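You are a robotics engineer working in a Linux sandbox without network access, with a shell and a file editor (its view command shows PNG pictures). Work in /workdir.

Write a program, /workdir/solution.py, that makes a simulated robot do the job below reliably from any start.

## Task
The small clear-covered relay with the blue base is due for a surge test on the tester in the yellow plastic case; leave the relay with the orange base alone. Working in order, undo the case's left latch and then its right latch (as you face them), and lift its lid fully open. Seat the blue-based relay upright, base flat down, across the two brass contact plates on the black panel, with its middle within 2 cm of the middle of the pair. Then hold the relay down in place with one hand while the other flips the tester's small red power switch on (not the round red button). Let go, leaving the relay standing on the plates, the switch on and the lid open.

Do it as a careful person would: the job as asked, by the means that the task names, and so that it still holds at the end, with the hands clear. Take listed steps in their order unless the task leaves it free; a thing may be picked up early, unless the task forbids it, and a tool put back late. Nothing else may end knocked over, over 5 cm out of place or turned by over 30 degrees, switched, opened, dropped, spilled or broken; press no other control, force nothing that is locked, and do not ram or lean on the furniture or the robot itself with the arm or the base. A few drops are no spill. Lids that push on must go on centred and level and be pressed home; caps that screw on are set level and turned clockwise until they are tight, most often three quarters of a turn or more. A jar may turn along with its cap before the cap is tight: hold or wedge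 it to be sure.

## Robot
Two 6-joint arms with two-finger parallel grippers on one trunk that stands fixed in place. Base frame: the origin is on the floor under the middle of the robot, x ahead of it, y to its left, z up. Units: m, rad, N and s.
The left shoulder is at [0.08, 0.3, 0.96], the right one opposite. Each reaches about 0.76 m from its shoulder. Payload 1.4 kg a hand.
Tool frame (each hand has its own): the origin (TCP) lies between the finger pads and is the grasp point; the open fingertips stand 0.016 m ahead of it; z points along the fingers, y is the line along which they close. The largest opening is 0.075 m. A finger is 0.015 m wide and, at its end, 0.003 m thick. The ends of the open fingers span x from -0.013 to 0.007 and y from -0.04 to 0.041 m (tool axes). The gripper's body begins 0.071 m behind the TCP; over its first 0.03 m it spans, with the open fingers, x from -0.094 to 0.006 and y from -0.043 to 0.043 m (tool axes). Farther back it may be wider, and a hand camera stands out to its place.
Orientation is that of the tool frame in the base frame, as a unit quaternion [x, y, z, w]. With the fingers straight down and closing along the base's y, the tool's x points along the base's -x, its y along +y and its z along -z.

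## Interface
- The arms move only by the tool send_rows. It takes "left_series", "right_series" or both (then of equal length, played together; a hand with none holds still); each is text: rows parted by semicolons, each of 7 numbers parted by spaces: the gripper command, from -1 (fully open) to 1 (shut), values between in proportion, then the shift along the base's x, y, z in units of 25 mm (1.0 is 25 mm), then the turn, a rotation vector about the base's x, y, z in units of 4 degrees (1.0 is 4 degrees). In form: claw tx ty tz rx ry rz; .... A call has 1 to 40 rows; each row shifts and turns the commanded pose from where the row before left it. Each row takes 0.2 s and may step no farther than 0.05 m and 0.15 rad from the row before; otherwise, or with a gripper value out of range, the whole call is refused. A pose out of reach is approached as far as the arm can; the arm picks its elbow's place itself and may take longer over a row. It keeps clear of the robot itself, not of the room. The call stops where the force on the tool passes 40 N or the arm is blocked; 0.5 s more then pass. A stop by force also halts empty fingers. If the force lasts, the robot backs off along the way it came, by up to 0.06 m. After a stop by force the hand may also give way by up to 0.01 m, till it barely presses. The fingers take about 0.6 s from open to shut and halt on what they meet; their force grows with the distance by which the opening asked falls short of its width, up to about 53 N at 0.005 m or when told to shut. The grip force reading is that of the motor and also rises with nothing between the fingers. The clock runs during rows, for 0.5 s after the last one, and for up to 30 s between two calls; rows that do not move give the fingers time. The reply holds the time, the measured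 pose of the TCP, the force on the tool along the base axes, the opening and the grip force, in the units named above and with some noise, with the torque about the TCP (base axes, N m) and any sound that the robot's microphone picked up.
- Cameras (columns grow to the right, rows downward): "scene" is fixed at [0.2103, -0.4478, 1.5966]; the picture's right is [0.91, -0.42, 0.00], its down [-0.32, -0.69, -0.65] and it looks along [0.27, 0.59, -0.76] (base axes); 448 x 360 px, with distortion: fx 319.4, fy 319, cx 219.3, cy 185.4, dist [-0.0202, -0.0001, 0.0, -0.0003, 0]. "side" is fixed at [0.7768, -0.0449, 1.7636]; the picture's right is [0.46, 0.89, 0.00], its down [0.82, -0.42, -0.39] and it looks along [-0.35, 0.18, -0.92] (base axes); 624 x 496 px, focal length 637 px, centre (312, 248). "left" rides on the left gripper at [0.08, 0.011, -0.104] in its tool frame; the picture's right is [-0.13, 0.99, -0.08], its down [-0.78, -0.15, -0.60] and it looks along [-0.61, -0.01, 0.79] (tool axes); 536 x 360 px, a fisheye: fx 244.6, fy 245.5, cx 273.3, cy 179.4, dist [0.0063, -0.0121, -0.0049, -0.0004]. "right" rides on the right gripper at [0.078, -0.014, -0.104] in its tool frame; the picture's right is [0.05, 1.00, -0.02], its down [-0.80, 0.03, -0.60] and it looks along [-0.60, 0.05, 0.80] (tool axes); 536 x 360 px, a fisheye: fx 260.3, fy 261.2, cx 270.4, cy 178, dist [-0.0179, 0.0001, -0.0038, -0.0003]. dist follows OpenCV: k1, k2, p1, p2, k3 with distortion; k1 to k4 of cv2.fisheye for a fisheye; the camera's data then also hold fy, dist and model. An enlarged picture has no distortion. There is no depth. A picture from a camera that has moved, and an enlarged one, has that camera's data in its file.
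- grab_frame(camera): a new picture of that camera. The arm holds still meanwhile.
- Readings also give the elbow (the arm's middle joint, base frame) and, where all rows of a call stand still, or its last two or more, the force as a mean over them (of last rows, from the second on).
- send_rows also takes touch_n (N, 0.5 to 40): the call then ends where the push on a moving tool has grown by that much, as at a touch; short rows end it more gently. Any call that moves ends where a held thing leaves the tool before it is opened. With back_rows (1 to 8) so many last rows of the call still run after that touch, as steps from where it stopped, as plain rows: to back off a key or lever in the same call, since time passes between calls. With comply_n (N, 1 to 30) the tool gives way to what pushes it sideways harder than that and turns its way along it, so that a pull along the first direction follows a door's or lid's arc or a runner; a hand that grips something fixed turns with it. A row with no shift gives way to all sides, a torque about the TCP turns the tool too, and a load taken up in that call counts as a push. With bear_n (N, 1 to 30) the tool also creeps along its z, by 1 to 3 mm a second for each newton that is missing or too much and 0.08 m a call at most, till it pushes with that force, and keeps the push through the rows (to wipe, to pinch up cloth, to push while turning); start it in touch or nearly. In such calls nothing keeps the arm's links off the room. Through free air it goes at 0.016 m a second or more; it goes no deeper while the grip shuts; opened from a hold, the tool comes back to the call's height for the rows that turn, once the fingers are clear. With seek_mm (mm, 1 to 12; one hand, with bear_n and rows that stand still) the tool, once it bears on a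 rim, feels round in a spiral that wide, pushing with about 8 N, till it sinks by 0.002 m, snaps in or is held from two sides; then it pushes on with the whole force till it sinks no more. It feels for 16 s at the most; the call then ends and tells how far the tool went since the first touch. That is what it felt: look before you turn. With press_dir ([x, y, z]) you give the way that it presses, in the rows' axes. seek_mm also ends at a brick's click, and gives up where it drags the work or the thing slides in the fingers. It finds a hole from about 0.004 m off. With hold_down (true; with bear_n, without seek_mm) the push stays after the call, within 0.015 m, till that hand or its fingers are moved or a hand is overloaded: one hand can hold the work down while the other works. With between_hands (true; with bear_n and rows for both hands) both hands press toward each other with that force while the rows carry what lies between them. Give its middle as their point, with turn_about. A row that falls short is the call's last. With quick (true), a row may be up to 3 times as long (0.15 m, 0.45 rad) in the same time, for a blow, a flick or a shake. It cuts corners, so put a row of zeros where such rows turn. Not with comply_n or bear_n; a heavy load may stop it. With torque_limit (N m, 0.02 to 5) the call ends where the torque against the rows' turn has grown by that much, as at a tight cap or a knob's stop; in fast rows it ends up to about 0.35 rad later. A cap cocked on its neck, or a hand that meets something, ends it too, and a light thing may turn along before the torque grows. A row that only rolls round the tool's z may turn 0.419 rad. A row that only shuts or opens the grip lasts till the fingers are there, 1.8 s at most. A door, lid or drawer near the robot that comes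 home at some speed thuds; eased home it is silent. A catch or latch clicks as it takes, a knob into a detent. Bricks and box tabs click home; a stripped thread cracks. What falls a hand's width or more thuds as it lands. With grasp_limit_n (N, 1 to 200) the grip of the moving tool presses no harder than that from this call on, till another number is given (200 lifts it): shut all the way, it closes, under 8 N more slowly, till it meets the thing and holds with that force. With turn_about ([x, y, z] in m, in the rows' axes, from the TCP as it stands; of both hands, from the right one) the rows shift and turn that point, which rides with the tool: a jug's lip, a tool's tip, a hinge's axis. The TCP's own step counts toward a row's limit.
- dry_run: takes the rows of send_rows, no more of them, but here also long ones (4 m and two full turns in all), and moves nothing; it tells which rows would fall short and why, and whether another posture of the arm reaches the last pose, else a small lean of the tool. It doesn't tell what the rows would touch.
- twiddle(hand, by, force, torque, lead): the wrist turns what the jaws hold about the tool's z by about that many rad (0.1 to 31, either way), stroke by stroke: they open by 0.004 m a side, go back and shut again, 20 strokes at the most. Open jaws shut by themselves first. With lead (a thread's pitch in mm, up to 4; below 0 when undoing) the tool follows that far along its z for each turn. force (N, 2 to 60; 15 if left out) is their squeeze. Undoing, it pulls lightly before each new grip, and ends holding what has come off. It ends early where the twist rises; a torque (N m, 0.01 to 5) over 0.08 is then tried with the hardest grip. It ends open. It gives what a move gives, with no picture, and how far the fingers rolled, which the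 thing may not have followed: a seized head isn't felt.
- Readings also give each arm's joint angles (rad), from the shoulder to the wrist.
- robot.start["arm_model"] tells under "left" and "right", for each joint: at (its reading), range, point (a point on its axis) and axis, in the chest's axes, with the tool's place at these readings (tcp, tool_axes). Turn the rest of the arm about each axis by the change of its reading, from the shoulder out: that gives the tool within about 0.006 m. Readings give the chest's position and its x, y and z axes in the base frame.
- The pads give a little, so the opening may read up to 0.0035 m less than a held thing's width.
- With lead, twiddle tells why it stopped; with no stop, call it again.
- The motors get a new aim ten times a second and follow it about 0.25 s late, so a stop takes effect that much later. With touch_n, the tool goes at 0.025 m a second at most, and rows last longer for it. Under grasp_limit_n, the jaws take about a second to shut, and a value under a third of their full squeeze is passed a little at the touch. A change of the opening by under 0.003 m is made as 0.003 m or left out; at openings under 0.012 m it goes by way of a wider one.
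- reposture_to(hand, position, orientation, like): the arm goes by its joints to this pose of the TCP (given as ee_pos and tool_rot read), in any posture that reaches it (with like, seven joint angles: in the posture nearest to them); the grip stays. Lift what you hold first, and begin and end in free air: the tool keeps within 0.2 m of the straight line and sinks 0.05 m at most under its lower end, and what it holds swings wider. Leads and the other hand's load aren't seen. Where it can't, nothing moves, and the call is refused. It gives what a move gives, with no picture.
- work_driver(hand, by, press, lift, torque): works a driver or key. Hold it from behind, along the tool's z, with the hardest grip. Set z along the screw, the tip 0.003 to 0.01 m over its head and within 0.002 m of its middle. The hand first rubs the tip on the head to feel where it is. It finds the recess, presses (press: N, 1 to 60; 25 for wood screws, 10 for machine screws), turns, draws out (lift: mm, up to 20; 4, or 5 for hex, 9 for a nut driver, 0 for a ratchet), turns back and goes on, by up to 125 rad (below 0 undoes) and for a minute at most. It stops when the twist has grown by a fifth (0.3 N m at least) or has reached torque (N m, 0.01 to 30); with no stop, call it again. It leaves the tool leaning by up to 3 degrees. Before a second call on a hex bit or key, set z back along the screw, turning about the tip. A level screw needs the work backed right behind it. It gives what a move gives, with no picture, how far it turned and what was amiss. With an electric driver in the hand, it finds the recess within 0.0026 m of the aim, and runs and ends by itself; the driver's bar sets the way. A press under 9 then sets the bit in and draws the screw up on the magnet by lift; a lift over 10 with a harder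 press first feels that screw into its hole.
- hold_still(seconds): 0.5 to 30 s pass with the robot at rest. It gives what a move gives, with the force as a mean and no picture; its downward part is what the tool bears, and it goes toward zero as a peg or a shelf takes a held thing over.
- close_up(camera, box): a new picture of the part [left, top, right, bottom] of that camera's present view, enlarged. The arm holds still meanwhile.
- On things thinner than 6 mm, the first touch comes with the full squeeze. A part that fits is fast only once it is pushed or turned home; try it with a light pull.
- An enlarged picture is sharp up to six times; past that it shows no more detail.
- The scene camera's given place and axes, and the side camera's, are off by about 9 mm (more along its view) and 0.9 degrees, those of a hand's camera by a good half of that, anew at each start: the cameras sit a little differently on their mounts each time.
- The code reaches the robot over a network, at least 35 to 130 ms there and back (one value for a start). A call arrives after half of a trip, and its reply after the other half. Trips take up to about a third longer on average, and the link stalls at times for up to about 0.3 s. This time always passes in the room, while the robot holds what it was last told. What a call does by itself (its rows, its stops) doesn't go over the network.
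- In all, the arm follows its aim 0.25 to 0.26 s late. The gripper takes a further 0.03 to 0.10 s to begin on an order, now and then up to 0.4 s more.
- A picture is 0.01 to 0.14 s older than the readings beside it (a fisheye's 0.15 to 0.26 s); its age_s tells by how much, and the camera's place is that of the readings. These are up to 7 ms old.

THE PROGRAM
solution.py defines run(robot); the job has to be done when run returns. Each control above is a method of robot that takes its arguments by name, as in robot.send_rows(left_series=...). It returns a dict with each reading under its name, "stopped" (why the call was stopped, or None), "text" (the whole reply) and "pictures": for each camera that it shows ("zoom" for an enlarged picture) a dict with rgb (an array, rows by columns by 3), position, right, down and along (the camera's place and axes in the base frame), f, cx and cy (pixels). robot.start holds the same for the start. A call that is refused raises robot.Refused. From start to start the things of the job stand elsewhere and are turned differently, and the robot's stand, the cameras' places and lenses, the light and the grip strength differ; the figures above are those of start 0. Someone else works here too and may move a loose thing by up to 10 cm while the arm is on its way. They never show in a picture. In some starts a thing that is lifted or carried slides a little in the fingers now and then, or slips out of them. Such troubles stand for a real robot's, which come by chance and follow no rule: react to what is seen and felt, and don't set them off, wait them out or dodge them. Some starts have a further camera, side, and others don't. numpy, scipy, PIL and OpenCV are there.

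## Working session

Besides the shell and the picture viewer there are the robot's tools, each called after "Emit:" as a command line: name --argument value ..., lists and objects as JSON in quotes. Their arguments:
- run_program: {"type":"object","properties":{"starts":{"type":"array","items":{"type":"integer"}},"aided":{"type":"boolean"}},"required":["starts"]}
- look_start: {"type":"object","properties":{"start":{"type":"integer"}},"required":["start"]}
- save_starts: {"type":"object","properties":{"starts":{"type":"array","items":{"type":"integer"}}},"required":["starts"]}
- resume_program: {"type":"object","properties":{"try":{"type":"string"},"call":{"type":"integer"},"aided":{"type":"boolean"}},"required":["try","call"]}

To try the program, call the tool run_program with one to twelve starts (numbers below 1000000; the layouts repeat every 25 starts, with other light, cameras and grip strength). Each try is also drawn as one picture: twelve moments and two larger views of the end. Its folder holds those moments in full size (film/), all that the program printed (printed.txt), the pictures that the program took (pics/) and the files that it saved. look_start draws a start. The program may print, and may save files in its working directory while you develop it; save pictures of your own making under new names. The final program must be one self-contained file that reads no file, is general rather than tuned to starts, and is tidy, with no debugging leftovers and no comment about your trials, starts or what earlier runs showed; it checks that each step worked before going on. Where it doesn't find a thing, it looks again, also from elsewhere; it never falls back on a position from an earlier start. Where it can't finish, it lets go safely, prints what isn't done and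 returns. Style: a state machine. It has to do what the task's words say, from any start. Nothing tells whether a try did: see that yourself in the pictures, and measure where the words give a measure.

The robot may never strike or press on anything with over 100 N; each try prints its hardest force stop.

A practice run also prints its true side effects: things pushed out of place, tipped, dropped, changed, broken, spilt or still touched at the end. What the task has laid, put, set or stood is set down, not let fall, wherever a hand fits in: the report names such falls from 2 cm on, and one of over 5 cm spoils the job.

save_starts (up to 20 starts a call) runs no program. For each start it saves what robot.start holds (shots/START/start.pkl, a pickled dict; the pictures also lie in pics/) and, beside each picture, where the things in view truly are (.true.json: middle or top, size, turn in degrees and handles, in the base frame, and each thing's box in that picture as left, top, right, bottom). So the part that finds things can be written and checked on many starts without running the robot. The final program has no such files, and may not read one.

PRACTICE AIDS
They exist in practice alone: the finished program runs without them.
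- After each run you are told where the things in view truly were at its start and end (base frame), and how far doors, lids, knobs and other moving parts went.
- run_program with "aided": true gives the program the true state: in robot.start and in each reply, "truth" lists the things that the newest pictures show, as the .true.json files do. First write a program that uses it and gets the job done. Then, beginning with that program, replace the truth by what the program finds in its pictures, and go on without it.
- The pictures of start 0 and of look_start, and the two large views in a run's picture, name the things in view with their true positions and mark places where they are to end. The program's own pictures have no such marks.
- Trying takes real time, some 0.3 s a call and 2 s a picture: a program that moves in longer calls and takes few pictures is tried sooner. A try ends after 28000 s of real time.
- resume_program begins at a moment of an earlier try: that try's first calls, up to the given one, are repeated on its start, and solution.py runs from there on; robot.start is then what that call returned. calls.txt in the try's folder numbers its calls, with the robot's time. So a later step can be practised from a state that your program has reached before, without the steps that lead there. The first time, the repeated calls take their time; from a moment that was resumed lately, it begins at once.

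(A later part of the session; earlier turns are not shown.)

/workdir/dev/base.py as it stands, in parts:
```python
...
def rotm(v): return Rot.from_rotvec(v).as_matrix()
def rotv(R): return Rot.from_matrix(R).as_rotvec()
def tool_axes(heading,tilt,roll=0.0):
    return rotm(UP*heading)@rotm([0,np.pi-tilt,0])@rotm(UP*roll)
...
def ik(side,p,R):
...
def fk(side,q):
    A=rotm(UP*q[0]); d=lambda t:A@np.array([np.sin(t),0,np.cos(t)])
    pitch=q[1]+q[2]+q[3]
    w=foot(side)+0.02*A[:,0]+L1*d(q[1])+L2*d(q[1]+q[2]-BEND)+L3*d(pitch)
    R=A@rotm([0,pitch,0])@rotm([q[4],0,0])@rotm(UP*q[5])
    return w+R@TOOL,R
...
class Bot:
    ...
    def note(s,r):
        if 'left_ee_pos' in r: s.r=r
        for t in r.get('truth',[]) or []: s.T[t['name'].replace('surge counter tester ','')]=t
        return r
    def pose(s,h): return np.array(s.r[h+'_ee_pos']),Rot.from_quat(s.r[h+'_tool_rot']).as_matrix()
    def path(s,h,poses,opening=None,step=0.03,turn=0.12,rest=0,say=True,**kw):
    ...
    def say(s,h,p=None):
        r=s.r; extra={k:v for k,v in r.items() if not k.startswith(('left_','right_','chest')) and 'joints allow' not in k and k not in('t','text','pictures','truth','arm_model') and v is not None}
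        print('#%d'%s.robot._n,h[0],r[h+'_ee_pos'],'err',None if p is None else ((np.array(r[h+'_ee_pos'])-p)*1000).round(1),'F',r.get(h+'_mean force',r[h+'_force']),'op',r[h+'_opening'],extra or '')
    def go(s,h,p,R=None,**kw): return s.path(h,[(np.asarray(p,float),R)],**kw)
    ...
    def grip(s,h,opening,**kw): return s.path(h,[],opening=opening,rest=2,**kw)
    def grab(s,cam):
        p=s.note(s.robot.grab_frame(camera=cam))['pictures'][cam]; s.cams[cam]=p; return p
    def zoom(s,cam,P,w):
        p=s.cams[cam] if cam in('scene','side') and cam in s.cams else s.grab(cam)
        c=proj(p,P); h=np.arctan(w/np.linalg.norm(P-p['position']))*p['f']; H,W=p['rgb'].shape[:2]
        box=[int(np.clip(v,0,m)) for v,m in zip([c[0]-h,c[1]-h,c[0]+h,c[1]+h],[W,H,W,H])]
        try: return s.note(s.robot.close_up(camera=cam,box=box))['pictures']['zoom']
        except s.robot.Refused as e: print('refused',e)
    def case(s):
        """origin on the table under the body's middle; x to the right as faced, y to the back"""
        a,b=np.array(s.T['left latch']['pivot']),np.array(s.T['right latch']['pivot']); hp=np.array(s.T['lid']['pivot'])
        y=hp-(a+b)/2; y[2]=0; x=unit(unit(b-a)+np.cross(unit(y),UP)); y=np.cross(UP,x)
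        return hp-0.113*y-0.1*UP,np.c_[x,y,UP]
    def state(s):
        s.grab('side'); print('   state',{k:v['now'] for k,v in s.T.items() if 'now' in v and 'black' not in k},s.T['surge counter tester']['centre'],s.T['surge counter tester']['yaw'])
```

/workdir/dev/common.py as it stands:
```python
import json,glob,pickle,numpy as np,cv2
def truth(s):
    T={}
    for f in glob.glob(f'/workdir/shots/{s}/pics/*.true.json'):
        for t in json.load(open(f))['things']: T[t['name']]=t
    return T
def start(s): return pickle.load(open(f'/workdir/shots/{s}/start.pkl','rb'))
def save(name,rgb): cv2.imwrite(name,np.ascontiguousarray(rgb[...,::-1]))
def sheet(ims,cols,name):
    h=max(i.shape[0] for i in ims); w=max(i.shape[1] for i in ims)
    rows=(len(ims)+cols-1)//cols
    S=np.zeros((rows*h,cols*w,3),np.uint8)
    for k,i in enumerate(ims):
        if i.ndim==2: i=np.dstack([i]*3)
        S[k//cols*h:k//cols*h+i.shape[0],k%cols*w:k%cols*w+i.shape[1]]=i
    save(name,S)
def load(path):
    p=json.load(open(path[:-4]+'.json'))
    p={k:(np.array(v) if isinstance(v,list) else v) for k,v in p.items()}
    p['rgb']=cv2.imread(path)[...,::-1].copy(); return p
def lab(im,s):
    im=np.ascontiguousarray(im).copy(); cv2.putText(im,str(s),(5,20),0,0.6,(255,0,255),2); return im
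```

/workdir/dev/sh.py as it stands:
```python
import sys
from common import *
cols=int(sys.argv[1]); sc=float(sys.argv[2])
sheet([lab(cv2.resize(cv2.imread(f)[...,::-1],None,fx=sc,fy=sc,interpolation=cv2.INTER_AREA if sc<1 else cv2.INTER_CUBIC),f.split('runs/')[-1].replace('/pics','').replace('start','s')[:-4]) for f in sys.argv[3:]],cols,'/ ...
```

View /workdir/dev/v/s.png

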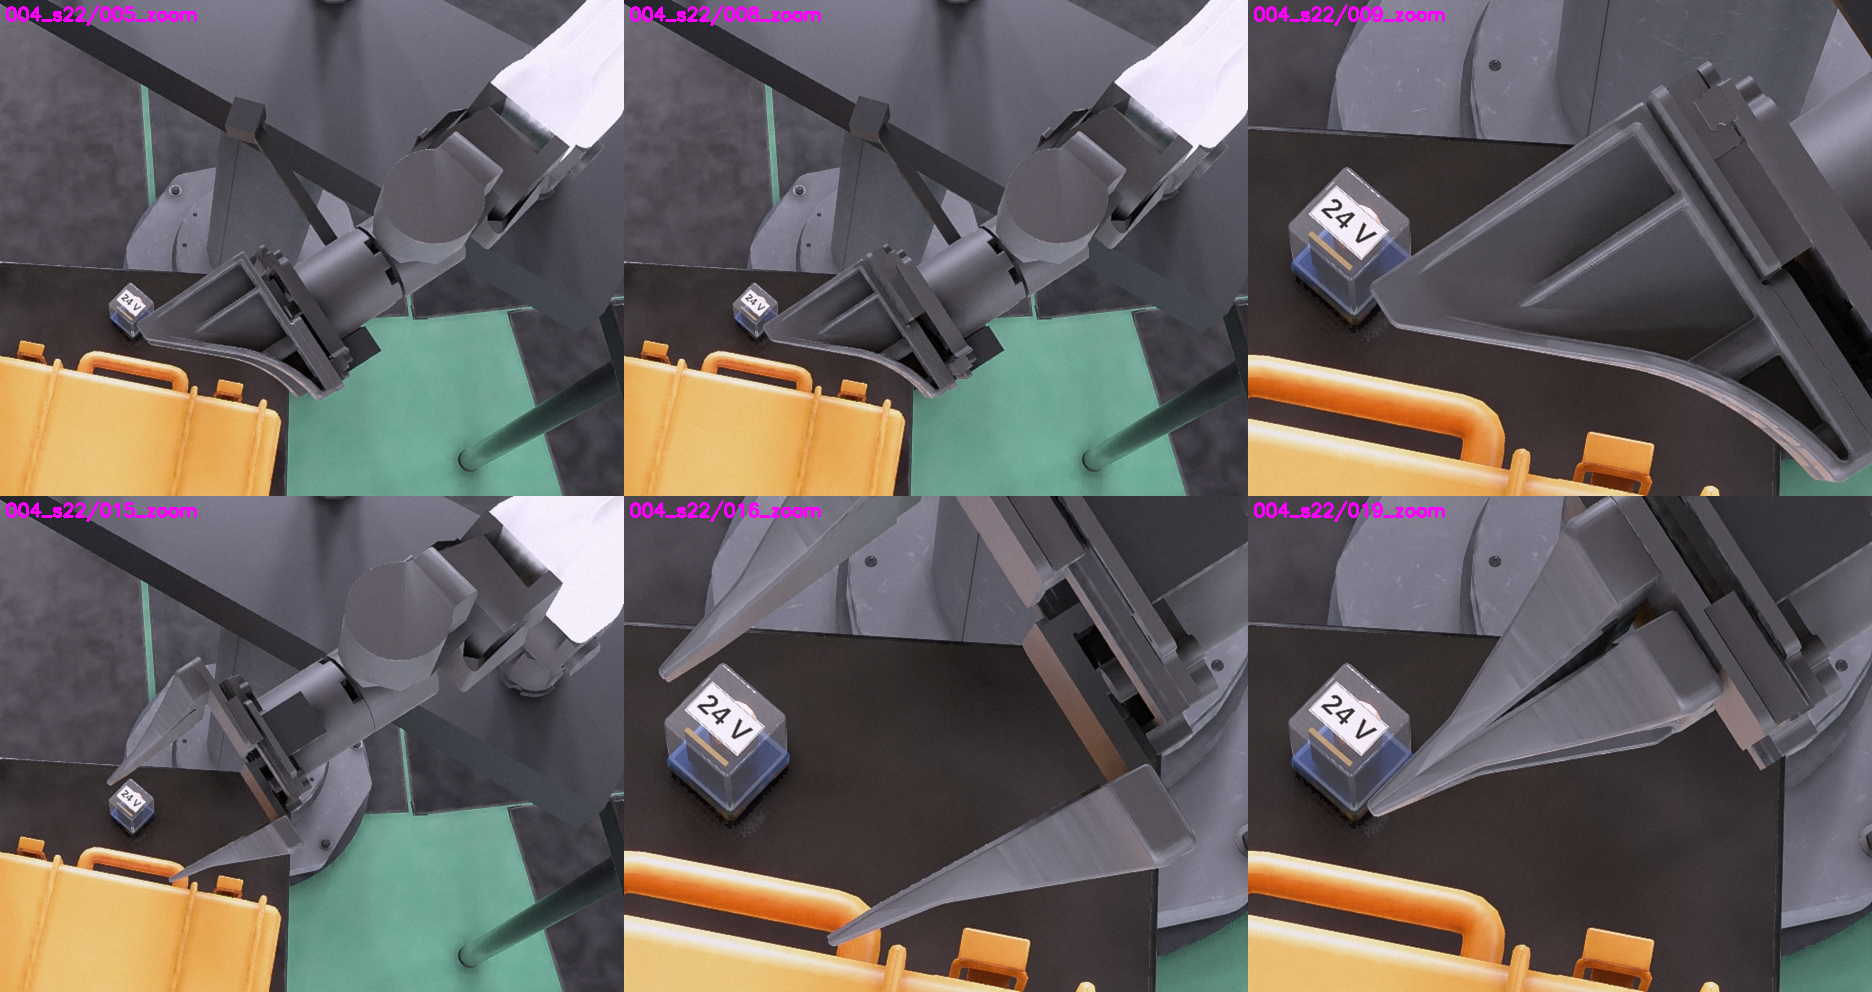

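```bash
cd /workdir/dev; cat > e2.py <<'E'
def run(robot):
    b=Bot(robot); O,C=b.case(); W=lambda *p:O+C@np.array(p); hd=np.arctan2(C[1,1],C[0,1]); h='left'
    print(O,C)
    R=tool_axes(hd,np.radians(35))
    b.go(h,b.pose(h)[0]+[-0.04,0,0.1],R)
    for sx in(-0.099,0.099):
        b.go(h,W(sx,-0.19,0.18),R,opening=0.075); b.zoom(h,W(sx,-0.13,0.11),0.08)
        b.go(h,W(sx,-0.155,0.145),R,opening=0.048); b.zoom(h,W(sx,-0.13,0.11),0.06)
        b.go(h,W(sx,-0.134,0.121),R,step=0.01); b.go(h,W(sx,-0.134,0.121),R); b.zoom(h,W(sx,-0.13,0.11),0.06); b.zoom('scene',W(sx,-0.13,0.11),0.08)
        b.grip(h,0,grasp_limit_n=20); b.zoom(h,W(sx,-0.13,0.11),0.06)
        for a0,a1 in((0,20),(20,50),(50,90),(90,120)):
            b.path(h,[(W(*(np.array([sx,-0.1226,0.068])+rotm([np.radians(a),0,0])@[0,-0.0114,0.053])),R) for a in np.linspace(a0,a1,5)[1:]])
            b.state(); b.zoom('scene',W(sx,-0.13,0.11),0.08)
        b.grip(h,0.05)
        b.go(h,b.pose(h)[0]+[0,0,0.1],R); b.state(); b.zoom('scene',W(sx,-0.13,0.11),0.08)
        b.go(h,W(sx,-0.155,0.145),R); b.zoom(h,W(sx,-0.13,0.11),0.06)
        b.go(h,W(sx,-0.19,0.18),R)
E
cat base.py e2.py > ../solution.py
```

```text
(no output)
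```

Emit:
run_program --starts '[22]' --aided true

```text
start 22: the program ran to its end; ended at 50 s after 69 calls; force stops 0; side effects: none; picture: runs/005_start22/film.png
truly, at the start (base frame, m): surge counter tester left latch middle [0.438, 0.161, 0.851], turned to 0.0 degrees (shut 0.0, open 168.0); surge counter tester right latch middle [0.51, -0.023, 0.851], turned to 0.0 degrees (shut 0.0, open 168.0); surge counter tester lid middle [0.589, 0.114, 0.876], turned to -0.0 degrees (shut 0.0, open 105.0); 24 volt relay middle [0.396, 0.018, 0.773], turned 81.0 degrees; 110 volt relay middle [0.513, -0.152, 0.773], turned -135.0 degrees; surge counter tester middle [0.568, 0.106, 0.794], turned -69.0 degrees; deep black case left handle middle [0.656, -0.152, 0.849], turned to -0.0 degrees (shut 0.0, open 90.0)
truly, at the end (base frame, m): surge counter tester left latch middle [0.435, 0.161, 0.851], turned to 0.0 degrees (shut 0.0, open 168.0); surge counter tester right latch middle [0.507, -0.024, 0.851], turned to 0.0 degrees (shut 0.0, open 168.0); surge counter tester lid middle [0.586, 0.113, 0.876], turned to -0.0 degrees (shut 0.0, open 105.0); 24 volt relay middle [0.396, 0.018, 0.773], turned 81.0 degrees; 110 volt relay middle [0.513, -0.152, 0.773], turned -135.0 degrees; deep black case left handle middle [0.656, -0.152, 0.849], turned to -0.0 degrees (shut 0.0, open 90.0); surge counter tester middle [0.565, 0.105, 0.794], turned -69.0 degrees
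truly, parts that move: surge counter tester left latch turns from 0 (shut) to 168 (open) degrees: 0 at the start, 0 to 0 on the way, 0 at the end; surge counter tester right latch turns from 0 (shut) to 168 (open) degrees: 0 at the start, 0 to 0.1 on the way, 0 at the end; surge counter tester lid turns from 0 (shut) to 105 (open) degrees: -0 at the start, -0 to -0 on the way, -0 at the end; deep black case left handle turns from 0 (shut) to 90 (open) degrees: -0 at the start, -0 to -0 on the way, -0 at the end; deep black case left latch turns from 0 (shut) to 168 (open) degrees: 0 at the start, 0 to 0 on the way, 0 at the end
7, 0.1395, 0.8054] err [ 1.5 -2.5  3.8] F [1.6, -0.7, 0.6] op 0.0 
   state {'left latch': 0.0, 'right latch': 0.0, 'lid': -0.0} [0.567, 0.106, 0.794] -68.0
#26 l [0.3953, 0.1474, 0.777] err [-5.8  0.7  0.4] F [-8.2, 1.1, 4.9] op 0.0 
   state {'left latch': -0.0, 'right latch': 0.0, 'lid': -0.0} [0.567, 0.106, 0.794] -68.0
#29 l [0.3956, 0.1488, 0.7732] err [ 0.3  1.4 -3.8] F [-3.24, 0.79, 2.22] op 0.05 
#30 l [0.3979, 0.1496, 0.8675] err [ 2.3  0.8 -5.7] F [0.0, 0.8, -3.0] op 0.05 
   state {'left latch': 0.0, 'right latch': 0.0, 'lid': -0.0} [0.567, 0.106, 0.794] -68.0
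#33 l [0.409, 0.1488, 0.8911] err [ 0.6 -0.8  1.1] F [2.1, -2.6, -1.5] op 0.05 
#36 l [0.376, 0.1382, 0.9236] err [ 0.2  1.5 -1.4] F [-0.3, 2.1, -3.6] op 0.05 
#37 l [0.4494, -0.0489, 0.9344] err [ 0.8 -1.5  9.4] F [-7.1, 10.2, -3.2] op 0.075 
#40 l [0.4807, -0.0372, 0.8891] err [-0.4 -2.6 -0.9] F [7.0, -7.7, 2.4] op 0.051 
#43 l [0.5012, -0.0259, 0.8705] err [0.5 0.9 4.5] F [4.1, -4.2, 1.7] op 0.048 
#44 l [0.5009, -0.026, 0.8622] err [ 0.2  0.8 -3.8] F [-10.7, 10.2, -1.9] op 0.048 
#48 l [0.5006, -0.0259, 0.8589] err [-0.3  0.1 -3.3] F [-1.56, 1.12, 0.21] op 0.028 
#51 l [0.4984, -0.0285, 0.858] err [14.   4.8 -0.9] F [0.9, 2.6, -0.2] op 0.0278 
   state {'left latch': 0.0, 'right latch': 0.1, 'lid': -0.0} [0.567, 0.106, 0.794] -68.0
#54 l [0.4922, -0.0302, 0.8553] err [25.5 10.1 17. ] F [0.1, 11.8, -1.0] op 0.0278 
   state {'left latch': 0.0, 'right latch': 0.1, 'lid': -0.0} [0.566, 0.105, 0.794] -69.0
#57 l [0.4228, -0.0579, 0.7917] err [-39.2 -15.8  -9.9] F [-0.9, 0.1, 0.8] op 0.0158 {'stopped': 'stopped in row 5 (left hand): the held thing left the tool; the commanded pose is now the measured one', 'stopped in row 5 (left hand)': 'the held thing left the tool; the commanded pose is now the measured one'}
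   state {'left latch': 0.0, 'right latch': 0.0, 'lid': -0.0} [0.565, 0.105, 0.794] -69.0
#60 l [0.4735, -0.0413, 0.7853] err [-0.4 -3.9  8.7] F [0.8, -2.4, 0.7] op 0.0 
   state {'left latch': 0.0, 'right latch': -0.0, 'lid': -0.0} [0.565, 0.105, 0.794] -69.0
#63 l [0.4728, -0.0409, 0.7808] err [-0.7  0.4 -4.5] F [-3.75, 3.29, 1.89] op 0.0504 
#64 l [0.4721, -0.0374, 0.8671] err [ -0.7   3.5 -13.7] F [-3.7, 3.9, -2.0] op 0.0504 
   state {'left latch': 0.0, 'right latch': 0.0, 'lid': -0.0} [0.565, 0.105, 0.794] -69.0
#67 l [0.4824, -0.0355, 0.8929] err [ 1.3 -0.9  2.9] F [8.4, -9.8, 1.1] op 0.0504 
#70 l [0.4489, -0.0455, 0.9186] err [ 0.3  1.9 -6.4] F [0.6, 1.2, -1.7] op 0.0504
```

```bash
cd /workdir/dev; head -16 ../runs/005_start22/printed.txt; f=(../runs/005_start22/pics/*zoom.png); python3 sh.py 4 0.85 ${f[@]:0:6} ${f[@]:12:6}
```

```text
[0.58890784 0.11447125 0.745     ] [[ 0.36751107  0.93001915  0.        ]
 [-0.93001915  0.36751107  0.        ]
 [ 0.         -0.          1.        ]]
#2 l [0.3575, 0.2986, 0.9851] err [0.7 0.3 0.4] F [2.9, -0.3, 0.8] op 0.075 
#3 l [0.3716, 0.1393, 0.9245] err [-4.2  2.6 -0.5] F [-2.6, 4.2, -1.6] op 0.075 
#6 l [0.4129, 0.1471, 0.8954] err [ 4.5 -2.5  5.4] F [-1.4, -0.5, 2.3] op 0.048 
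#9 l [0.4281, 0.1556, 0.8655] err [ 0.2 -1.7 -0.5] F [-1.8, 0.9, 0.7] op 0.048 
#10 l [0.4272, 0.158, 0.8643] err [-0.7  0.7 -1.7] F [-2.7, 0.8, 0.9] op 0.048 
#14 l [0.4272, 0.1588, 0.8631] err [ 0.   0.8 -1.2] F [-1.9, 0.26, 0.92] op 0.0276 
#17 l [0.4254, 0.1554, 0.8625] err [13.7  4.5  3.6] F [6.0, -0.9, 0.5] op 0.0276 
   state {'left latch': 0.0, 'right latch': 0.0, 'lid': -0.0} [0.568, 0.106, 0.794] -69.0
#20 l [0.3854, 0.141, 0.8413] err [-8.5 -2.9  3. ] F [0.5, -0.7, -0.3] op 0.0 {'stopped': 'stopped in row 4 (left hand): the held thing left the tool; the commanded pose is now the measured one', 'stopped in row 4 (left hand)': 'the held thing left the tool; the commanded pose is now the measured one'}
   state {'left latch': 0.0, 'right latch': 0.0, 'lid': -0.0} [0.567, 0.106, 0.794] -68.0
#23 l [0.3907, 0.1395, 0.8054] err [ 1.5 -2.5  3.8] F [1.6, -0.7, 0.6] op 0.0 
   state {'left latch': 0.0, 'right latch': 0.0, 'lid': -0.0} [0.567, 0.106, 0.794] -68.0
#26 l [0.3953, 0.1474, 0.777] err [-5.8  0.7  0.4] F [-8.2, 1.1, 4.9] op 0.0 
```

View /workdir/dev/v/s.png

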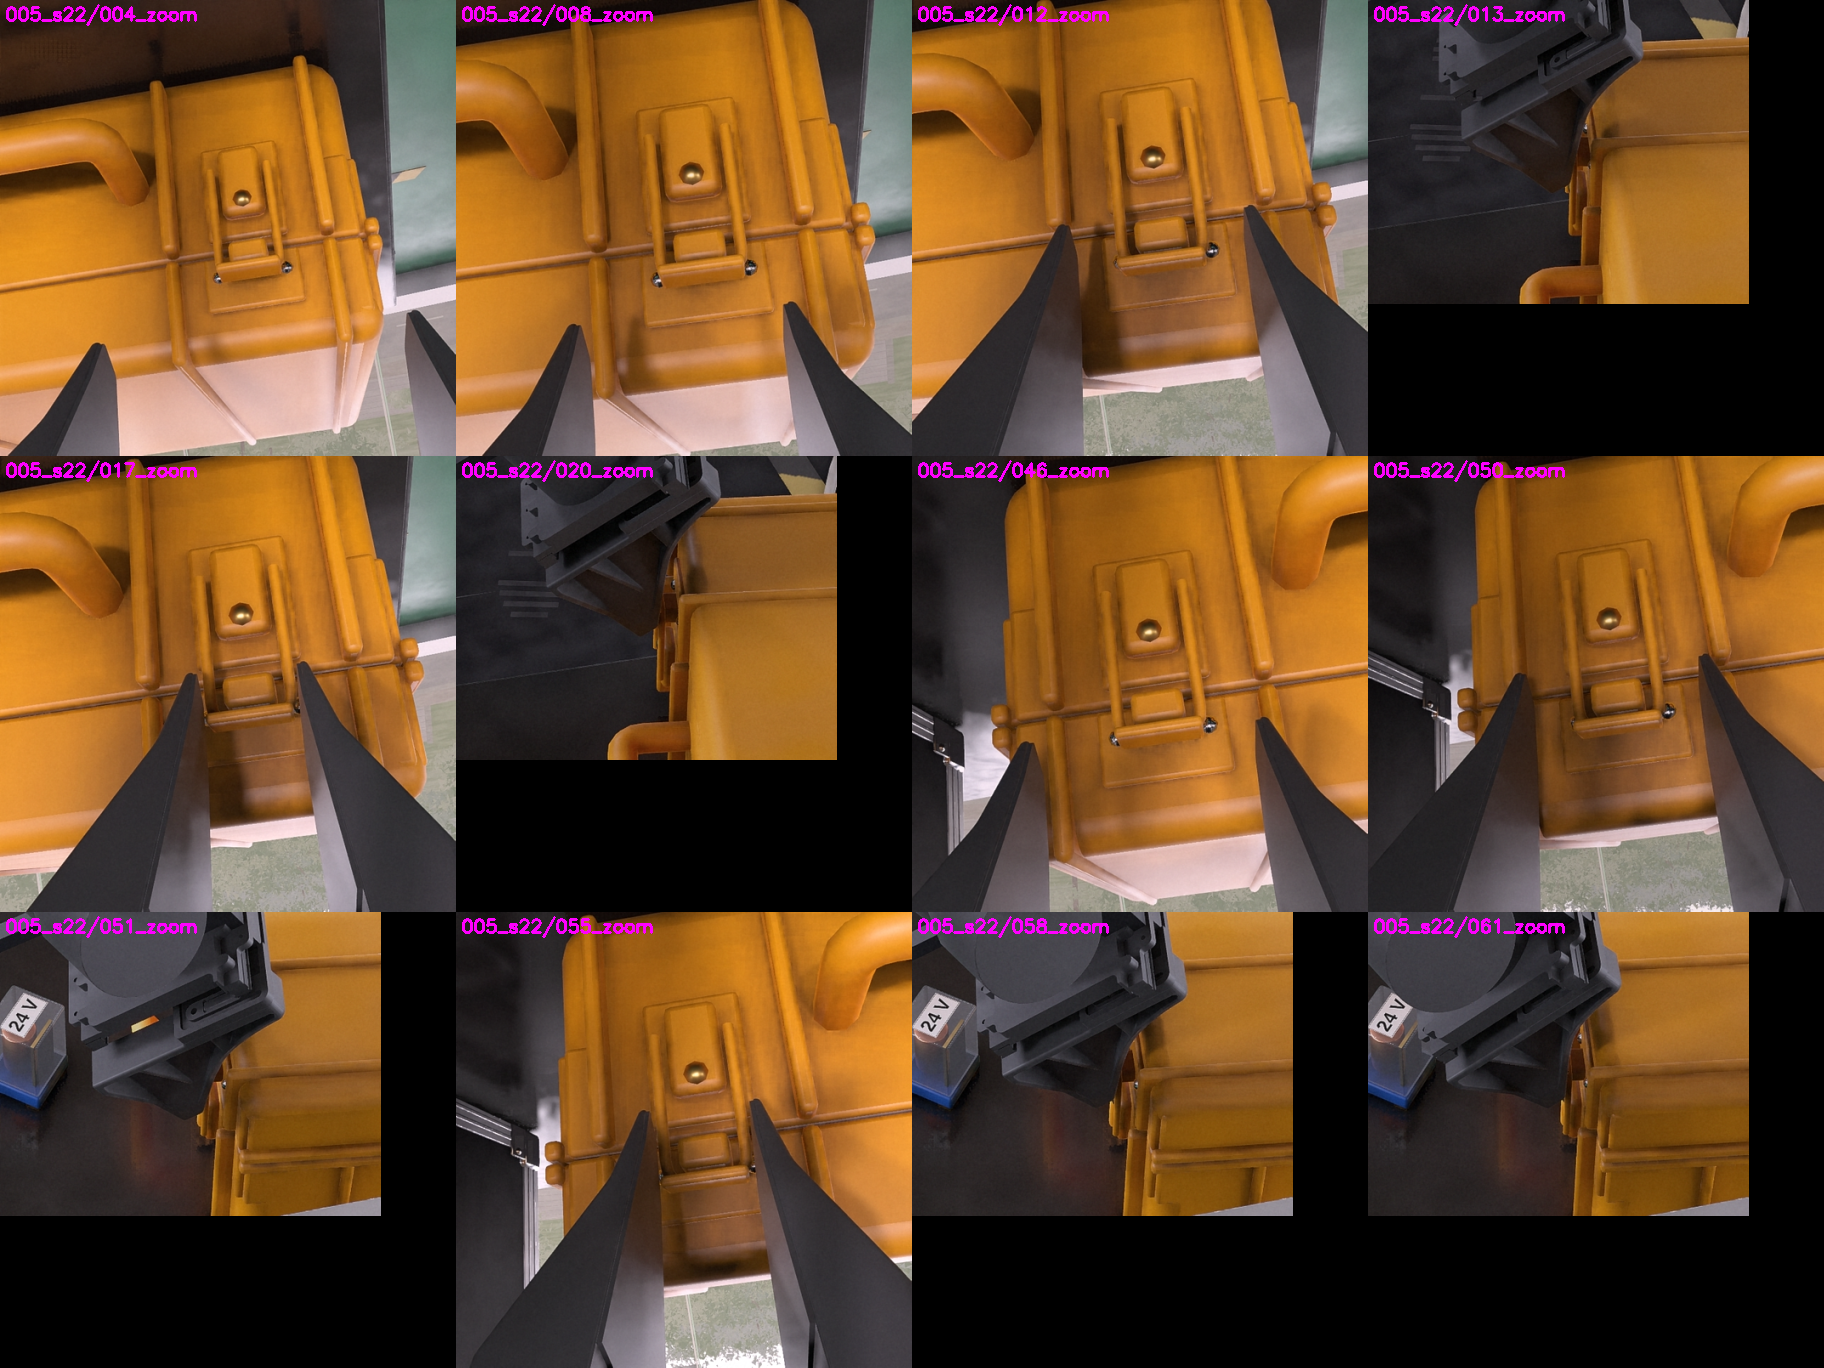

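```bash
cd /workdir/dev; sed -n 9,16p ../runs/005_start22/calls.txt; cat > e3.py <<'E'
def run(robot):
    b=Bot(robot); b.grab('side'); b.grab('scene'); O,C=b.case(); W=lambda *p:O+C@np.array(p); hd=np.arctan2(C[1,1],C[0,1]); h='left'
    b.grip(h,0,grasp_limit_n=200)
    for k in range(12):
        b.go(h,b.pose(h)[0]-0.003*C[:,1],rest=3); b.state()
        if b.T['left latch']['now']>10: break
    print(b.r['text'])
    b.zoom(h,W(-0.099,-0.13,0.11),0.06); b.zoom('scene',W(-0.099,-0.13,0.11),0.08)
E
cat base.py e3.py > ../solution.py
```

```text
9 7.6 s send_rows
10 7.7 s grab_frame
11 7.8 s close_up
12 7.9 s close_up
13 11.7 s send_rows
14 11.8 s grab_frame
15 11.9 s close_up
16 13.4 s send_rows
```

Emit:
resume_program --try "005_start22" --call 9 --aided true

```text
start 22: the program ran to its end; ended at 29 s after 30 calls; force stops 0; side effects: surge latch left is still touched; picture: runs/006_start22/film.png
truly, at the start (base frame, m): surge counter tester left latch middle [0.438, 0.161, 0.851], turned to 0.0 degrees (shut 0.0, open 168.0); surge counter tester right latch middle [0.51, -0.023, 0.851], turned to 0.0 degrees (shut 0.0, open 168.0); surge counter tester lid middle [0.589, 0.114, 0.876], turned to -0.0 degrees (shut 0.0, open 105.0); 24 volt relay middle [0.396, 0.018, 0.773], turned 81.0 degrees; 110 volt relay middle [0.513, -0.152, 0.773], turned -135.0 degrees; surge counter tester middle [0.568, 0.106, 0.794], turned -69.0 degrees; deep black case left handle middle [0.656, -0.152, 0.849], turned to -0.0 degrees (shut 0.0, open 90.0)
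truly, at the end (base frame, m): surge counter tester left latch middle [0.43, 0.157, 0.851], turned to 0.1 degrees (shut 0.0, open 168.0); surge counter tester right latch middle [0.507, -0.026, 0.851], turned to 0.0 degrees (shut 0.0, open 168.0); surge counter tester lid middle [0.582, 0.113, 0.876], turned to -0.0 degrees (shut 0.0, open 105.0); 24 volt relay middle [0.396, 0.018, 0.773], turned 81.0 degrees; surge counter tester middle [0.562, 0.104, 0.794], turned -67.0 degrees; 110 volt relay middle [0.513, -0.152, 0.773], turned -135.0 degrees; deep black case left handle middle [0.656, -0.152, 0.849], turned to -0.0 degrees (shut 0.0, open 90.0)
truly, parts that move: surge counter tester left latch turns from 0 (shut) to 168 (open) degrees: 0 at the start, 0 to 0.1 on the way, 0.1 at the end; surge counter tester right latch turns from 0 (shut) to 168 (open) degrees: 0 at the start, 0 to 0 on the way, 0 at the end; surge counter tester lid turns from 0 (shut) to 105 (open) degrees: -0 at the start, -0 to -0 on the way, -0 at the end; deep black case left handle turns from 0 (shut) to 90 (open) degrees: -0 at the start, -0 to -0 on the way, -0 at the end
tch': 0.0, 'right latch': 0.0, 'lid': -0.0} [0.568, 0.106, 0.794] -69.0
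#11 l [0.4241, 0.1557, 0.8632] err [ 1.2  0.4 -0.5] F [6.58, -0.72, 0.11] op 0.0232 
   state {'left latch': 0.0, 'right latch': 0.0, 'lid': -0.0} [0.569, 0.106, 0.794] -69.0
#13 l [0.4239, 0.1556, 0.8632] err [2.6 1.  0. ] F [7.02, -0.71, 0.36] op 0.0232 
   state {'left latch': 0.1, 'right latch': 0.0, 'lid': -0.0} [0.569, 0.106, 0.794] -69.0
#15 l [0.4237, 0.1554, 0.8631] err [ 2.6  0.9 -0.1] F [7.86, 0.02, 0.34] op 0.0232 
   state {'left latch': 0.1, 'right latch': 0.0, 'lid': -0.0} [0.569, 0.106, 0.794] -69.0
#17 l [0.4237, 0.155, 0.863] err [ 2.8  0.7 -0.1] F [9.3, -0.39, -0.48] op 0.0232 
   state {'left latch': 0.1, 'right latch': 0.0, 'lid': -0.0} [0.569, 0.106, 0.794] -69.0
#19 l [0.4229, 0.1541, 0.8629] err [ 2.   0.2 -0.1] F [10.01, -0.83, -0.12] op 0.0232 
   state {'left latch': 0.1, 'right latch': 0.0, 'lid': -0.0} [0.568, 0.106, 0.794] -68.0
#21 l [0.4213, 0.1534, 0.8627] err [ 1.2  0.4 -0.2] F [9.59, -0.24, 0.02] op 0.0234 
   state {'left latch': 0.1, 'right latch': 0.0, 'lid': -0.0} [0.567, 0.106, 0.794] -68.0
#23 l [0.4197, 0.1523, 0.8626] err [ 1.2  0.  -0.1] F [9.79, -0.65, 0.26] op 0.0234 
   state {'left latch': 0.1, 'right latch': 0.0, 'lid': -0.0} [0.566, 0.106, 0.794] -68.0
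#25 l [0.418, 0.1509, 0.8627] err [ 1.1 -0.3  0.1] F [9.61, -0.06, 0.06] op 0.0234 
   state {'left latch': 0.1, 'right latch': 0.0, 'lid': -0.0} [0.564, 0.105, 0.794] -68.0
#27 l [0.4158, 0.1498, 0.8627] err [0.6 0.  0. ] F [9.31, -0.01, 0.14] op 0.0234 
   state {'left latch': 0.1, 'right latch': 0.0, 'lid': -0.0} [0.562, 0.104, 0.794] -67.0
t: 28.0
left_ee_pos: [0.4158, 0.1498, 0.8627]
left_tool_rot: [-0.201, 0.925, 0.058, 0.318]
left_force: [9.0, -1.2, -0.2]
left_mean force: [9.31, -0.01, 0.14]
left_wrist_torque: [0.0, 0.02, 0.07]
left_opening: 0.0234
left_gripper_force: 54.0
left_joint angles: [0.538, 0.274, 0.0, 2.058, 0.375, 2.086, 0.85]
left_elbow: [0.139, 0.253, 1.2137]
right_ee_pos: [0.3056, -0.3001, 0.8842]
right_tool_rot: [-0.001, 1.0, 0.004, 0.0]
right_force: [0.2, -0.3, 0.1]
right_mean force: [-0.11, 0.03, 0.18]
right_wrist_torque: [-0.01, -0.02, 0.0]
right_opening: 0.075
right_gripper_force: 0.1
right_joint angles: [-0.005, 0.14, 0.0, 2.066, 0.935, 1.564, -0.005]
right_elbow: [0.117, -0.3002, 1.221]
left joints allow a turn about the tool's z of: [2.967, -1.222]
chest position: [-0.0001, 0.0001, 0.9602]
chest axes: [[1.0, 0.0, -0.0002], [0.0, 1.0, 0.0], [0.0002, 0.0, 1.0]]
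```

```bash
cd /workdir/dev; cat > e3.py <<'E'
def run(robot):
    b=Bot(robot); b.grab('side'); b.grab('scene'); O,C=b.case(); W=lambda *p:O+C@np.array(p); hd=np.arctan2(C[1,1],C[0,1]); h='left'
    b.grip(h,0,grasp_limit_n=200)
    for k in range(12):
        b.go(h,b.pose(h)[0]+0.008*C@[0,-0.6,-0.8],rest=3); b.state()
        if b.T['left latch']['now']>10: break
    b.zoom(h,W(-0.099,-0.13,0.11),0.06); b.zoom('scene',W(-0.099,-0.13,0.11),0.08)
E
cat base.py e3.py > ../solution.py
```

```text
(no output)
```

Emit:
resume_program --try "005_start22" --call 9 --aided true

```text
start 22: the program ran to its end; ended at 29 s after 30 calls; force stops 0; side effects: surge latch left is still touched; picture: runs/007_start22/film.png
truly, at the start (base frame, m): surge counter tester left latch middle [0.438, 0.161, 0.851], turned to 0.0 degrees (shut 0.0, open 168.0); surge counter tester right latch middle [0.51, -0.023, 0.851], turned to 0.0 degrees (shut 0.0, open 168.0); surge counter tester lid middle [0.589, 0.114, 0.876], turned to -0.0 degrees (shut 0.0, open 105.0); 24 volt relay middle [0.396, 0.018, 0.773], turned 81.0 degrees; 110 volt relay middle [0.513, -0.152, 0.773], turned -135.0 degrees; surge counter tester middle [0.568, 0.106, 0.794], turned -69.0 degrees; deep black case left handle middle [0.656, -0.152, 0.849], turned to -0.0 degrees (shut 0.0, open 90.0)
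truly, at the end (base frame, m): surge counter tester left latch middle [0.438, 0.162, 0.851], turned to 0.0 degrees (shut 0.0, open 168.0); surge counter tester right latch middle [0.511, -0.023, 0.851], turned to 0.0 degrees (shut 0.0, open 168.0); surge counter tester lid middle [0.589, 0.114, 0.876], turned to -0.0 degrees (shut 0.0, open 105.0); 24 volt relay middle [0.396, 0.018, 0.773], turned 81.0 degrees; surge counter tester middle [0.569, 0.106, 0.794], turned -69.0 degrees; 110 volt relay middle [0.513, -0.152, 0.773], turned -135.0 degrees; deep black case left handle middle [0.656, -0.152, 0.849], turned to -0.0 degrees (shut 0.0, open 90.0)
truly, parts that move: surge counter tester left latch turns from 0 (shut) to 168 (open) degrees: 0 at the start, 0 to 0.1 on the way, 0 at the end; surge counter tester right latch turns from 0 (shut) to 168 (open) degrees: 0 at the start, 0 to 0 on the way, 0 at the end; surge counter tester lid turns from 0 (shut) to 105 (open) degrees: -0 at the start, -0 to -0 on the way, -0 at the end; deep black case left handle turns from 0 (shut) to 90 (open) degrees: -0 at the start, -0 to -0 on the way, -0 at the end; surge counter tester power switch turns from -18 (shut) to 18 (open) degrees: -18 at the start, -18 to -18 on the way, -18 at the end
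#4 l [0.4268, 0.1582, 0.8635] err [-0.5  0.4 -1. ] F [-3.42, 1.69, 0.51] op 0.0272 
#5 l [0.4261, 0.1569, 0.8633] err [3.8 0.5 6.2] F [0.93, -1.12, 5.52] op 0.0272 
   state {'left latch': -0.0, 'right latch': 0.0, 'lid': -0.0} [0.568, 0.106, 0.794] -69.0
#7 l [0.4246, 0.1561, 0.8619] err [3. 1. 5.] F [0.73, -1.04, 7.45] op 0.0232 
   state {'left latch': -0.0, 'right latch': 0.0, 'lid': -0.0} [0.569, 0.106, 0.794] -69.0
#9 l [0.4243, 0.1554, 0.8613] err [4.2 1.1 5.8] F [0.44, -1.05, 9.57] op 0.0232 
   state {'left latch': -0.0, 'right latch': 0.0, 'lid': -0.0} [0.569, 0.106, 0.794] -69.0
#11 l [0.4242, 0.1549, 0.8605] err [4.4 1.3 5.6] F [-0.43, 0.11, 11.4] op 0.0232 
   state {'left latch': -0.0, 'right latch': 0.0, 'lid': -0.0} [0.569, 0.106, 0.794] -69.0
#13 l [0.424, 0.1546, 0.8598] err [4.3 1.5 5.7] F [-1.37, 0.39, 13.76] op 0.0234 
   state {'left latch': -0.0, 'right latch': 0.0, 'lid': -0.0} [0.569, 0.106, 0.794] -69.0
#15 l [0.424, 0.1545, 0.8589] err [4.5 1.7 5.5] F [-2.12, 0.86, 15.49] op 0.0236 
   state {'left latch': 0.0, 'right latch': 0.0, 'lid': -0.0} [0.569, 0.106, 0.794] -69.0
#17 l [0.4237, 0.1546, 0.8584] err [4.2 1.9 5.9] F [-2.35, 2.77, 16.72] op 0.0236 
   state {'left latch': 0.1, 'right latch': 0.0, 'lid': -0.0} [0.569, 0.106, 0.794] -69.0
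#19 l [0.4237, 0.1545, 0.8573] err [4.5 1.7 5.3] F [-3.49, 4.16, 18.73] op 0.0236 
   state {'left latch': 0.0, 'right latch': 0.0, 'lid': -0.0} [0.569, 0.106, 0.794] -69.0
#21 l [0.4233, 0.1543, 0.8567] err [4.1 1.6 5.8] F [-4.97, 4.86, 21.99] op 0.0232 
   state {'left latch': 0.0, 'right latch': 0.0, 'lid': -0.0} [0.569, 0.106, 0.794] -69.0
#23 l [0.423, 0.1542, 0.8559] err [4.2 1.7 5.6] F [-4.98, 5.5, 23.5] op 0.0232 
   state {'left latch': 0.0, 'right latch': 0.0, 'lid': -0.0} [0.569, 0.106, 0.794] -69.0
#25 l [0.4224, 0.1542, 0.8526] err [3.9 1.8 3.1] F [-5.76, 6.44, 25.03] op 0.0234 
   state {'left latch': 0.0, 'right latch': 0.0, 'lid': -0.0} [0.569, 0.106, 0.794] -69.0
#27 l [0.4218, 0.1541, 0.8507] err [3.9 1.7 4.5] F [-6.76, 7.32, 26.48] op 0.0234 
   state {'left latch': 0.0, 'right latch': 0.0, 'lid': -0.0} [0.569, 0.106, 0.794] -69.0
```

```bash
cd /workdir/dev; cat >> base.py <<'E'
def jac(h,q):
    p,R=fk(h,q); J=np.zeros((6,6))
    for i in range(6):
        p2,R2=fk(h,q+1e-5*np.eye(6)[i]); J[:,i]=np.r_[p2-p,rotv(R2@R.T)]/1e-5
    return J
KJ=np.array([80,80,80,10,10,10.])
def rawmove(b,h,a,c,n=None,rest=3,**kw):
    d=c[0]-a[0]; w=rotv(c[1]@a[1].T); n=n or max(1,int(np.ceil(max(np.linalg.norm(d)/0.015,np.linalg.norm(w)/0.06))))
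    rows=[np.r_[b.claw[h],d/n/0.025,np.degrees(w)/n/4]]*n+[np.r_[b.claw[h],np.zeros(6)]]*rest
    r=b.note(b.robot.send_rows(**{h+'_series':';'.join(' '.join('%.4f'%v for v in x) for x in rows)},**kw)); b.say(h); return r
E
cat > e3.py <<'E'
def run(robot):
    b=Bot(robot); b.grab('side'); b.grab('scene'); O,C=b.case(); W=lambda *p:O+C@np.array(p); hd=np.arctan2(C[1,1],C[0,1]); h='left'
    b.grip(h,0,grasp_limit_n=200)
    cmd=b.pose(h); log=[]
    for f in ([0,0,0],[0,0,-5],[0,0,-10],[5,0,-10],[-5,0,-10],[0,-3,-10],[0,-6,-10],[0,-9,-12],[0,-12,-15],[0,-15,-18],[0,-18,-22],[0,-21,-25]):
        q=ik(h,*b.pose(h)); F=C@f
        qc=q+jac(h,q)[:3].T@F/KJ; c=fk(h,qc); print('want',-F.round(1),(qc-q).round(2))
        r=rawmove(b,h,cmd,c); cmd=c; b.state()
        q=ik(h,*b.pose(h)); tau=-jac(h,q).T@np.r_[r.get(h+'_mean force',r[h+'_force']),r[h+'_wrist_torque']]
        log.append((qc-q,tau))
        if b.T['left latch']['now']>10 or r['stopped']: break
    for d,t in log: print(d.round(3),t.round(2))
    b.zoom(h,W(-0.099,-0.13,0.11),0.06); b.zoom('scene',W(-0.099,-0.13,0.11),0.08)
E
cat base.py e3.py > ../solution.py
```

```text
(no output)
```

Emit:
resume_program --try "005_start22" --call 9 --aided true

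```text
start 22: the program ran to its end; ended at 28 s after 26 calls; force stops 0; side effects: none; picture: runs/008_start22/film.png
truly, at the start (base frame, m): surge counter tester left latch middle [0.438, 0.161, 0.851], turned to 0.0 degrees (shut 0.0, open 168.0); surge counter tester right latch middle [0.51, -0.023, 0.851], turned to 0.0 degrees (shut 0.0, open 168.0); surge counter tester lid middle [0.589, 0.114, 0.876], turned to -0.0 degrees (shut 0.0, open 105.0); 24 volt relay middle [0.396, 0.018, 0.773], turned 81.0 degrees; 110 volt relay middle [0.513, -0.152, 0.773], turned -135.0 degrees; surge counter tester middle [0.568, 0.106, 0.794], turned -69.0 degrees; deep black case left handle middle [0.656, -0.152, 0.849], turned to -0.0 degrees (shut 0.0, open 90.0)
truly, at the end (base frame, m): surge counter tester left latch middle [0.403, 0.149, 0.806], turned to 98.3 degrees (shut 0.0, open 168.0); surge counter tester right latch middle [0.509, -0.023, 0.851], turned to 0.0 degrees (shut 0.0, open 168.0); surge counter tester lid middle [0.587, 0.114, 0.876], turned to -0.0 degrees (shut 0.0, open 105.0); 24 volt relay middle [0.396, 0.018, 0.773], turned 81.0 degrees; 110 volt relay middle [0.513, -0.152, 0.773], turned -135.0 degrees; surge counter tester middle [0.567, 0.106, 0.794], turned -69.0 degrees; deep black case left handle middle [0.656, -0.152, 0.849], turned to -0.0 degrees (shut 0.0, open 90.0)
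truly, parts that move: surge counter tester left latch turns from 0 (shut) to 168 (open) degrees: 0 at the start, 0 to 98.3 on the way, 98.3 at the end; surge counter tester right latch turns from 0 (shut) to 168 (open) degrees: 0 at the start, 0 to 0 on the way, 0 at the end; surge counter tester lid turns from 0 (shut) to 105 (open) degrees: -0 at the start, -0 to -0 on the way, -0 at the end; deep black case left handle turns from 0 (shut) to 90 (open) degrees: -0 at the start, -0 to -0 on the way, -0 at the end
39, 0.1555, 0.862] err None F [-4.03, 3.36, 11.11] op 0.0256 
   state {'left latch': 0.0, 'right latch': 0.0, 'lid': -0.0} [0.569, 0.106, 0.794] -68.0
want [ 1.8 -4.7 10. ] [ 0.02  0.05  0.05  0.15 -0.02  0.02]
#13 l [0.4232, 0.1615, 0.8615] err None F [-0.35, -4.12, 9.68] op 0.0256 
   state {'left latch': 0.0, 'right latch': 0.0, 'lid': -0.0} [0.569, 0.106, 0.794] -69.0
want [ 2.8  1.1 10. ] [-0.01  0.05  0.04  0.11  0.07 -0.  ]
#15 l [0.4224, 0.1582, 0.8612] err None F [0.35, -0.18, 10.55] op 0.0256 
   state {'left latch': 0.0, 'right latch': 0.0, 'lid': -0.0} [0.569, 0.106, 0.794] -69.0
want [ 5.6  2.2 10. ] [-0.02  0.05  0.05  0.15  0.11 -0.  ]
#17 l [0.421, 0.1571, 0.8609] err None F [3.81, 0.66, 10.52] op 0.0254 
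   state {'left latch': 0.1, 'right latch': 0.0, 'lid': -0.0} [0.569, 0.106, 0.794] -69.0
want [ 8.4  3.3 12. ] [-0.03  0.06  0.07  0.21  0.15 -0.  ]
#19 l [0.4198, 0.1566, 0.8605] err None F [7.11, 1.8, 12.56] op 0.0252 
   state {'left latch': 0.2, 'right latch': 0.0, 'lid': -0.0} [0.569, 0.106, 0.794] -69.0
want [11.2  4.4 15. ] [-0.04  0.08  0.09  0.27  0.2  -0.  ]
#21 l [0.4162, 0.1566, 0.8582] err None F [6.6, 4.46, 14.73] op 0.0234 
   state {'left latch': 0.8, 'right latch': 0.0, 'lid': -0.0} [0.569, 0.106, 0.794] -69.0
want [14.   5.5 18. ] [-0.05  0.09  0.11  0.33  0.24 -0.  ]
#23 l [0.2768, 0.1739, 0.8018] err None F [-0.6, -0.4, 0.7] op 0.0 {'stopped': 'stopped in row 3 (left hand): the held thing left the tool; the commanded pose is now the measured one', 'stopped in row 3 (left hand)': 'the held thing left the tool; the commanded pose is now the measured one'}
   state {'left latch': 98.3, 'right latch': 0.0, 'lid': -0.0} [0.567, 0.106, 0.794] -69.0
[0. 0. 0. 0. 0. 0.] [-0.05 -0.12 -1.02 -0.62  0.03  0.01]
[-0.001  0.022  0.017  0.034  0.017 -0.004] [-0.2   1.67  0.21 -0.38  0.23 -0.06]
[-0.001  0.046  0.036  0.066  0.033 -0.015] [ 0.21  3.36  1.87  0.02  0.48 -0.18]
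[-0.012  0.04   0.024 -0.029  0.094 -0.015] [-0.98  3.69  1.5  -0.36  0.98  0.06]
[ 0.012  0.048  0.056  0.137 -0.005  0.02 ] [1.28 3.66 3.26 0.92 0.03 0.28]
[-0.005  0.048  0.045  0.108  0.065  0.   ] [-0.19  4.06  3.29  0.89  0.63  0.19]
[-0.017  0.049  0.055  0.145  0.105  0.001] [-1.41  4.16  4.06  1.36  1.35  0.42]
[-0.029  0.058  0.075  0.193  0.15   0.017] [-1.99  5.2   5.52  2.07  1.45  0.29]
[-0.039  0.075  0.086  0.256  0.189  0.004] [-2.83  6.1   5.79  2.07  1.9   0.27]
[-0.009 -0.021  0.004  0.004  0.003 -0.001] [ 0.15  0.09 -0.06 -0.14 -0.1   0.01]
```

```bash
cd /workdir/dev; cat > e3.py <<'E'
def run(robot):
    b=Bot(robot); b.grab('side'); b.grab('scene'); O,C=b.case(); W=lambda *p:O+C@np.array(p); hd=np.arctan2(C[1,1],C[0,1]); h='left'
    sx=-0.099
    R=tool_axes(hd,np.radians(42))
    b.go(h,W(sx,-0.134,0.114),R); b.go(h,W(sx,-0.134,0.114),R)
    for k in range(5):
        b.go(h,b.pose(h)[0]+C@[0,0.003,0],rest=2)
    b.zoom(h,W(sx,-0.13,0.11),0.06); b.zoom('scene',W(sx,-0.13,0.11),0.06)
    b.grip(h,0,grasp_limit_n=200)
    cmd=b.pose(h); tip=cmd[0]+cmd[1]@[-0.005,0,0.016]
    for k in range(8):
        Q=rotm(C[:,0]*np.radians(4)); c=(tip+Q@(cmd[0]-tip),Q@cmd[1])
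        r=rawmove(b,h,cmd,c); cmd=c; print(C.T@r[h+'_wrist_torque']); b.state()
        if b.T['left latch']['now']>10 or r['stopped']: break
    b.zoom(h,W(sx,-0.13,0.11),0.06); b.zoom('scene',W(sx,-0.13,0.11),0.06)
E
cat base.py e3.py > ../solution.py
```

```text
(no output)
```

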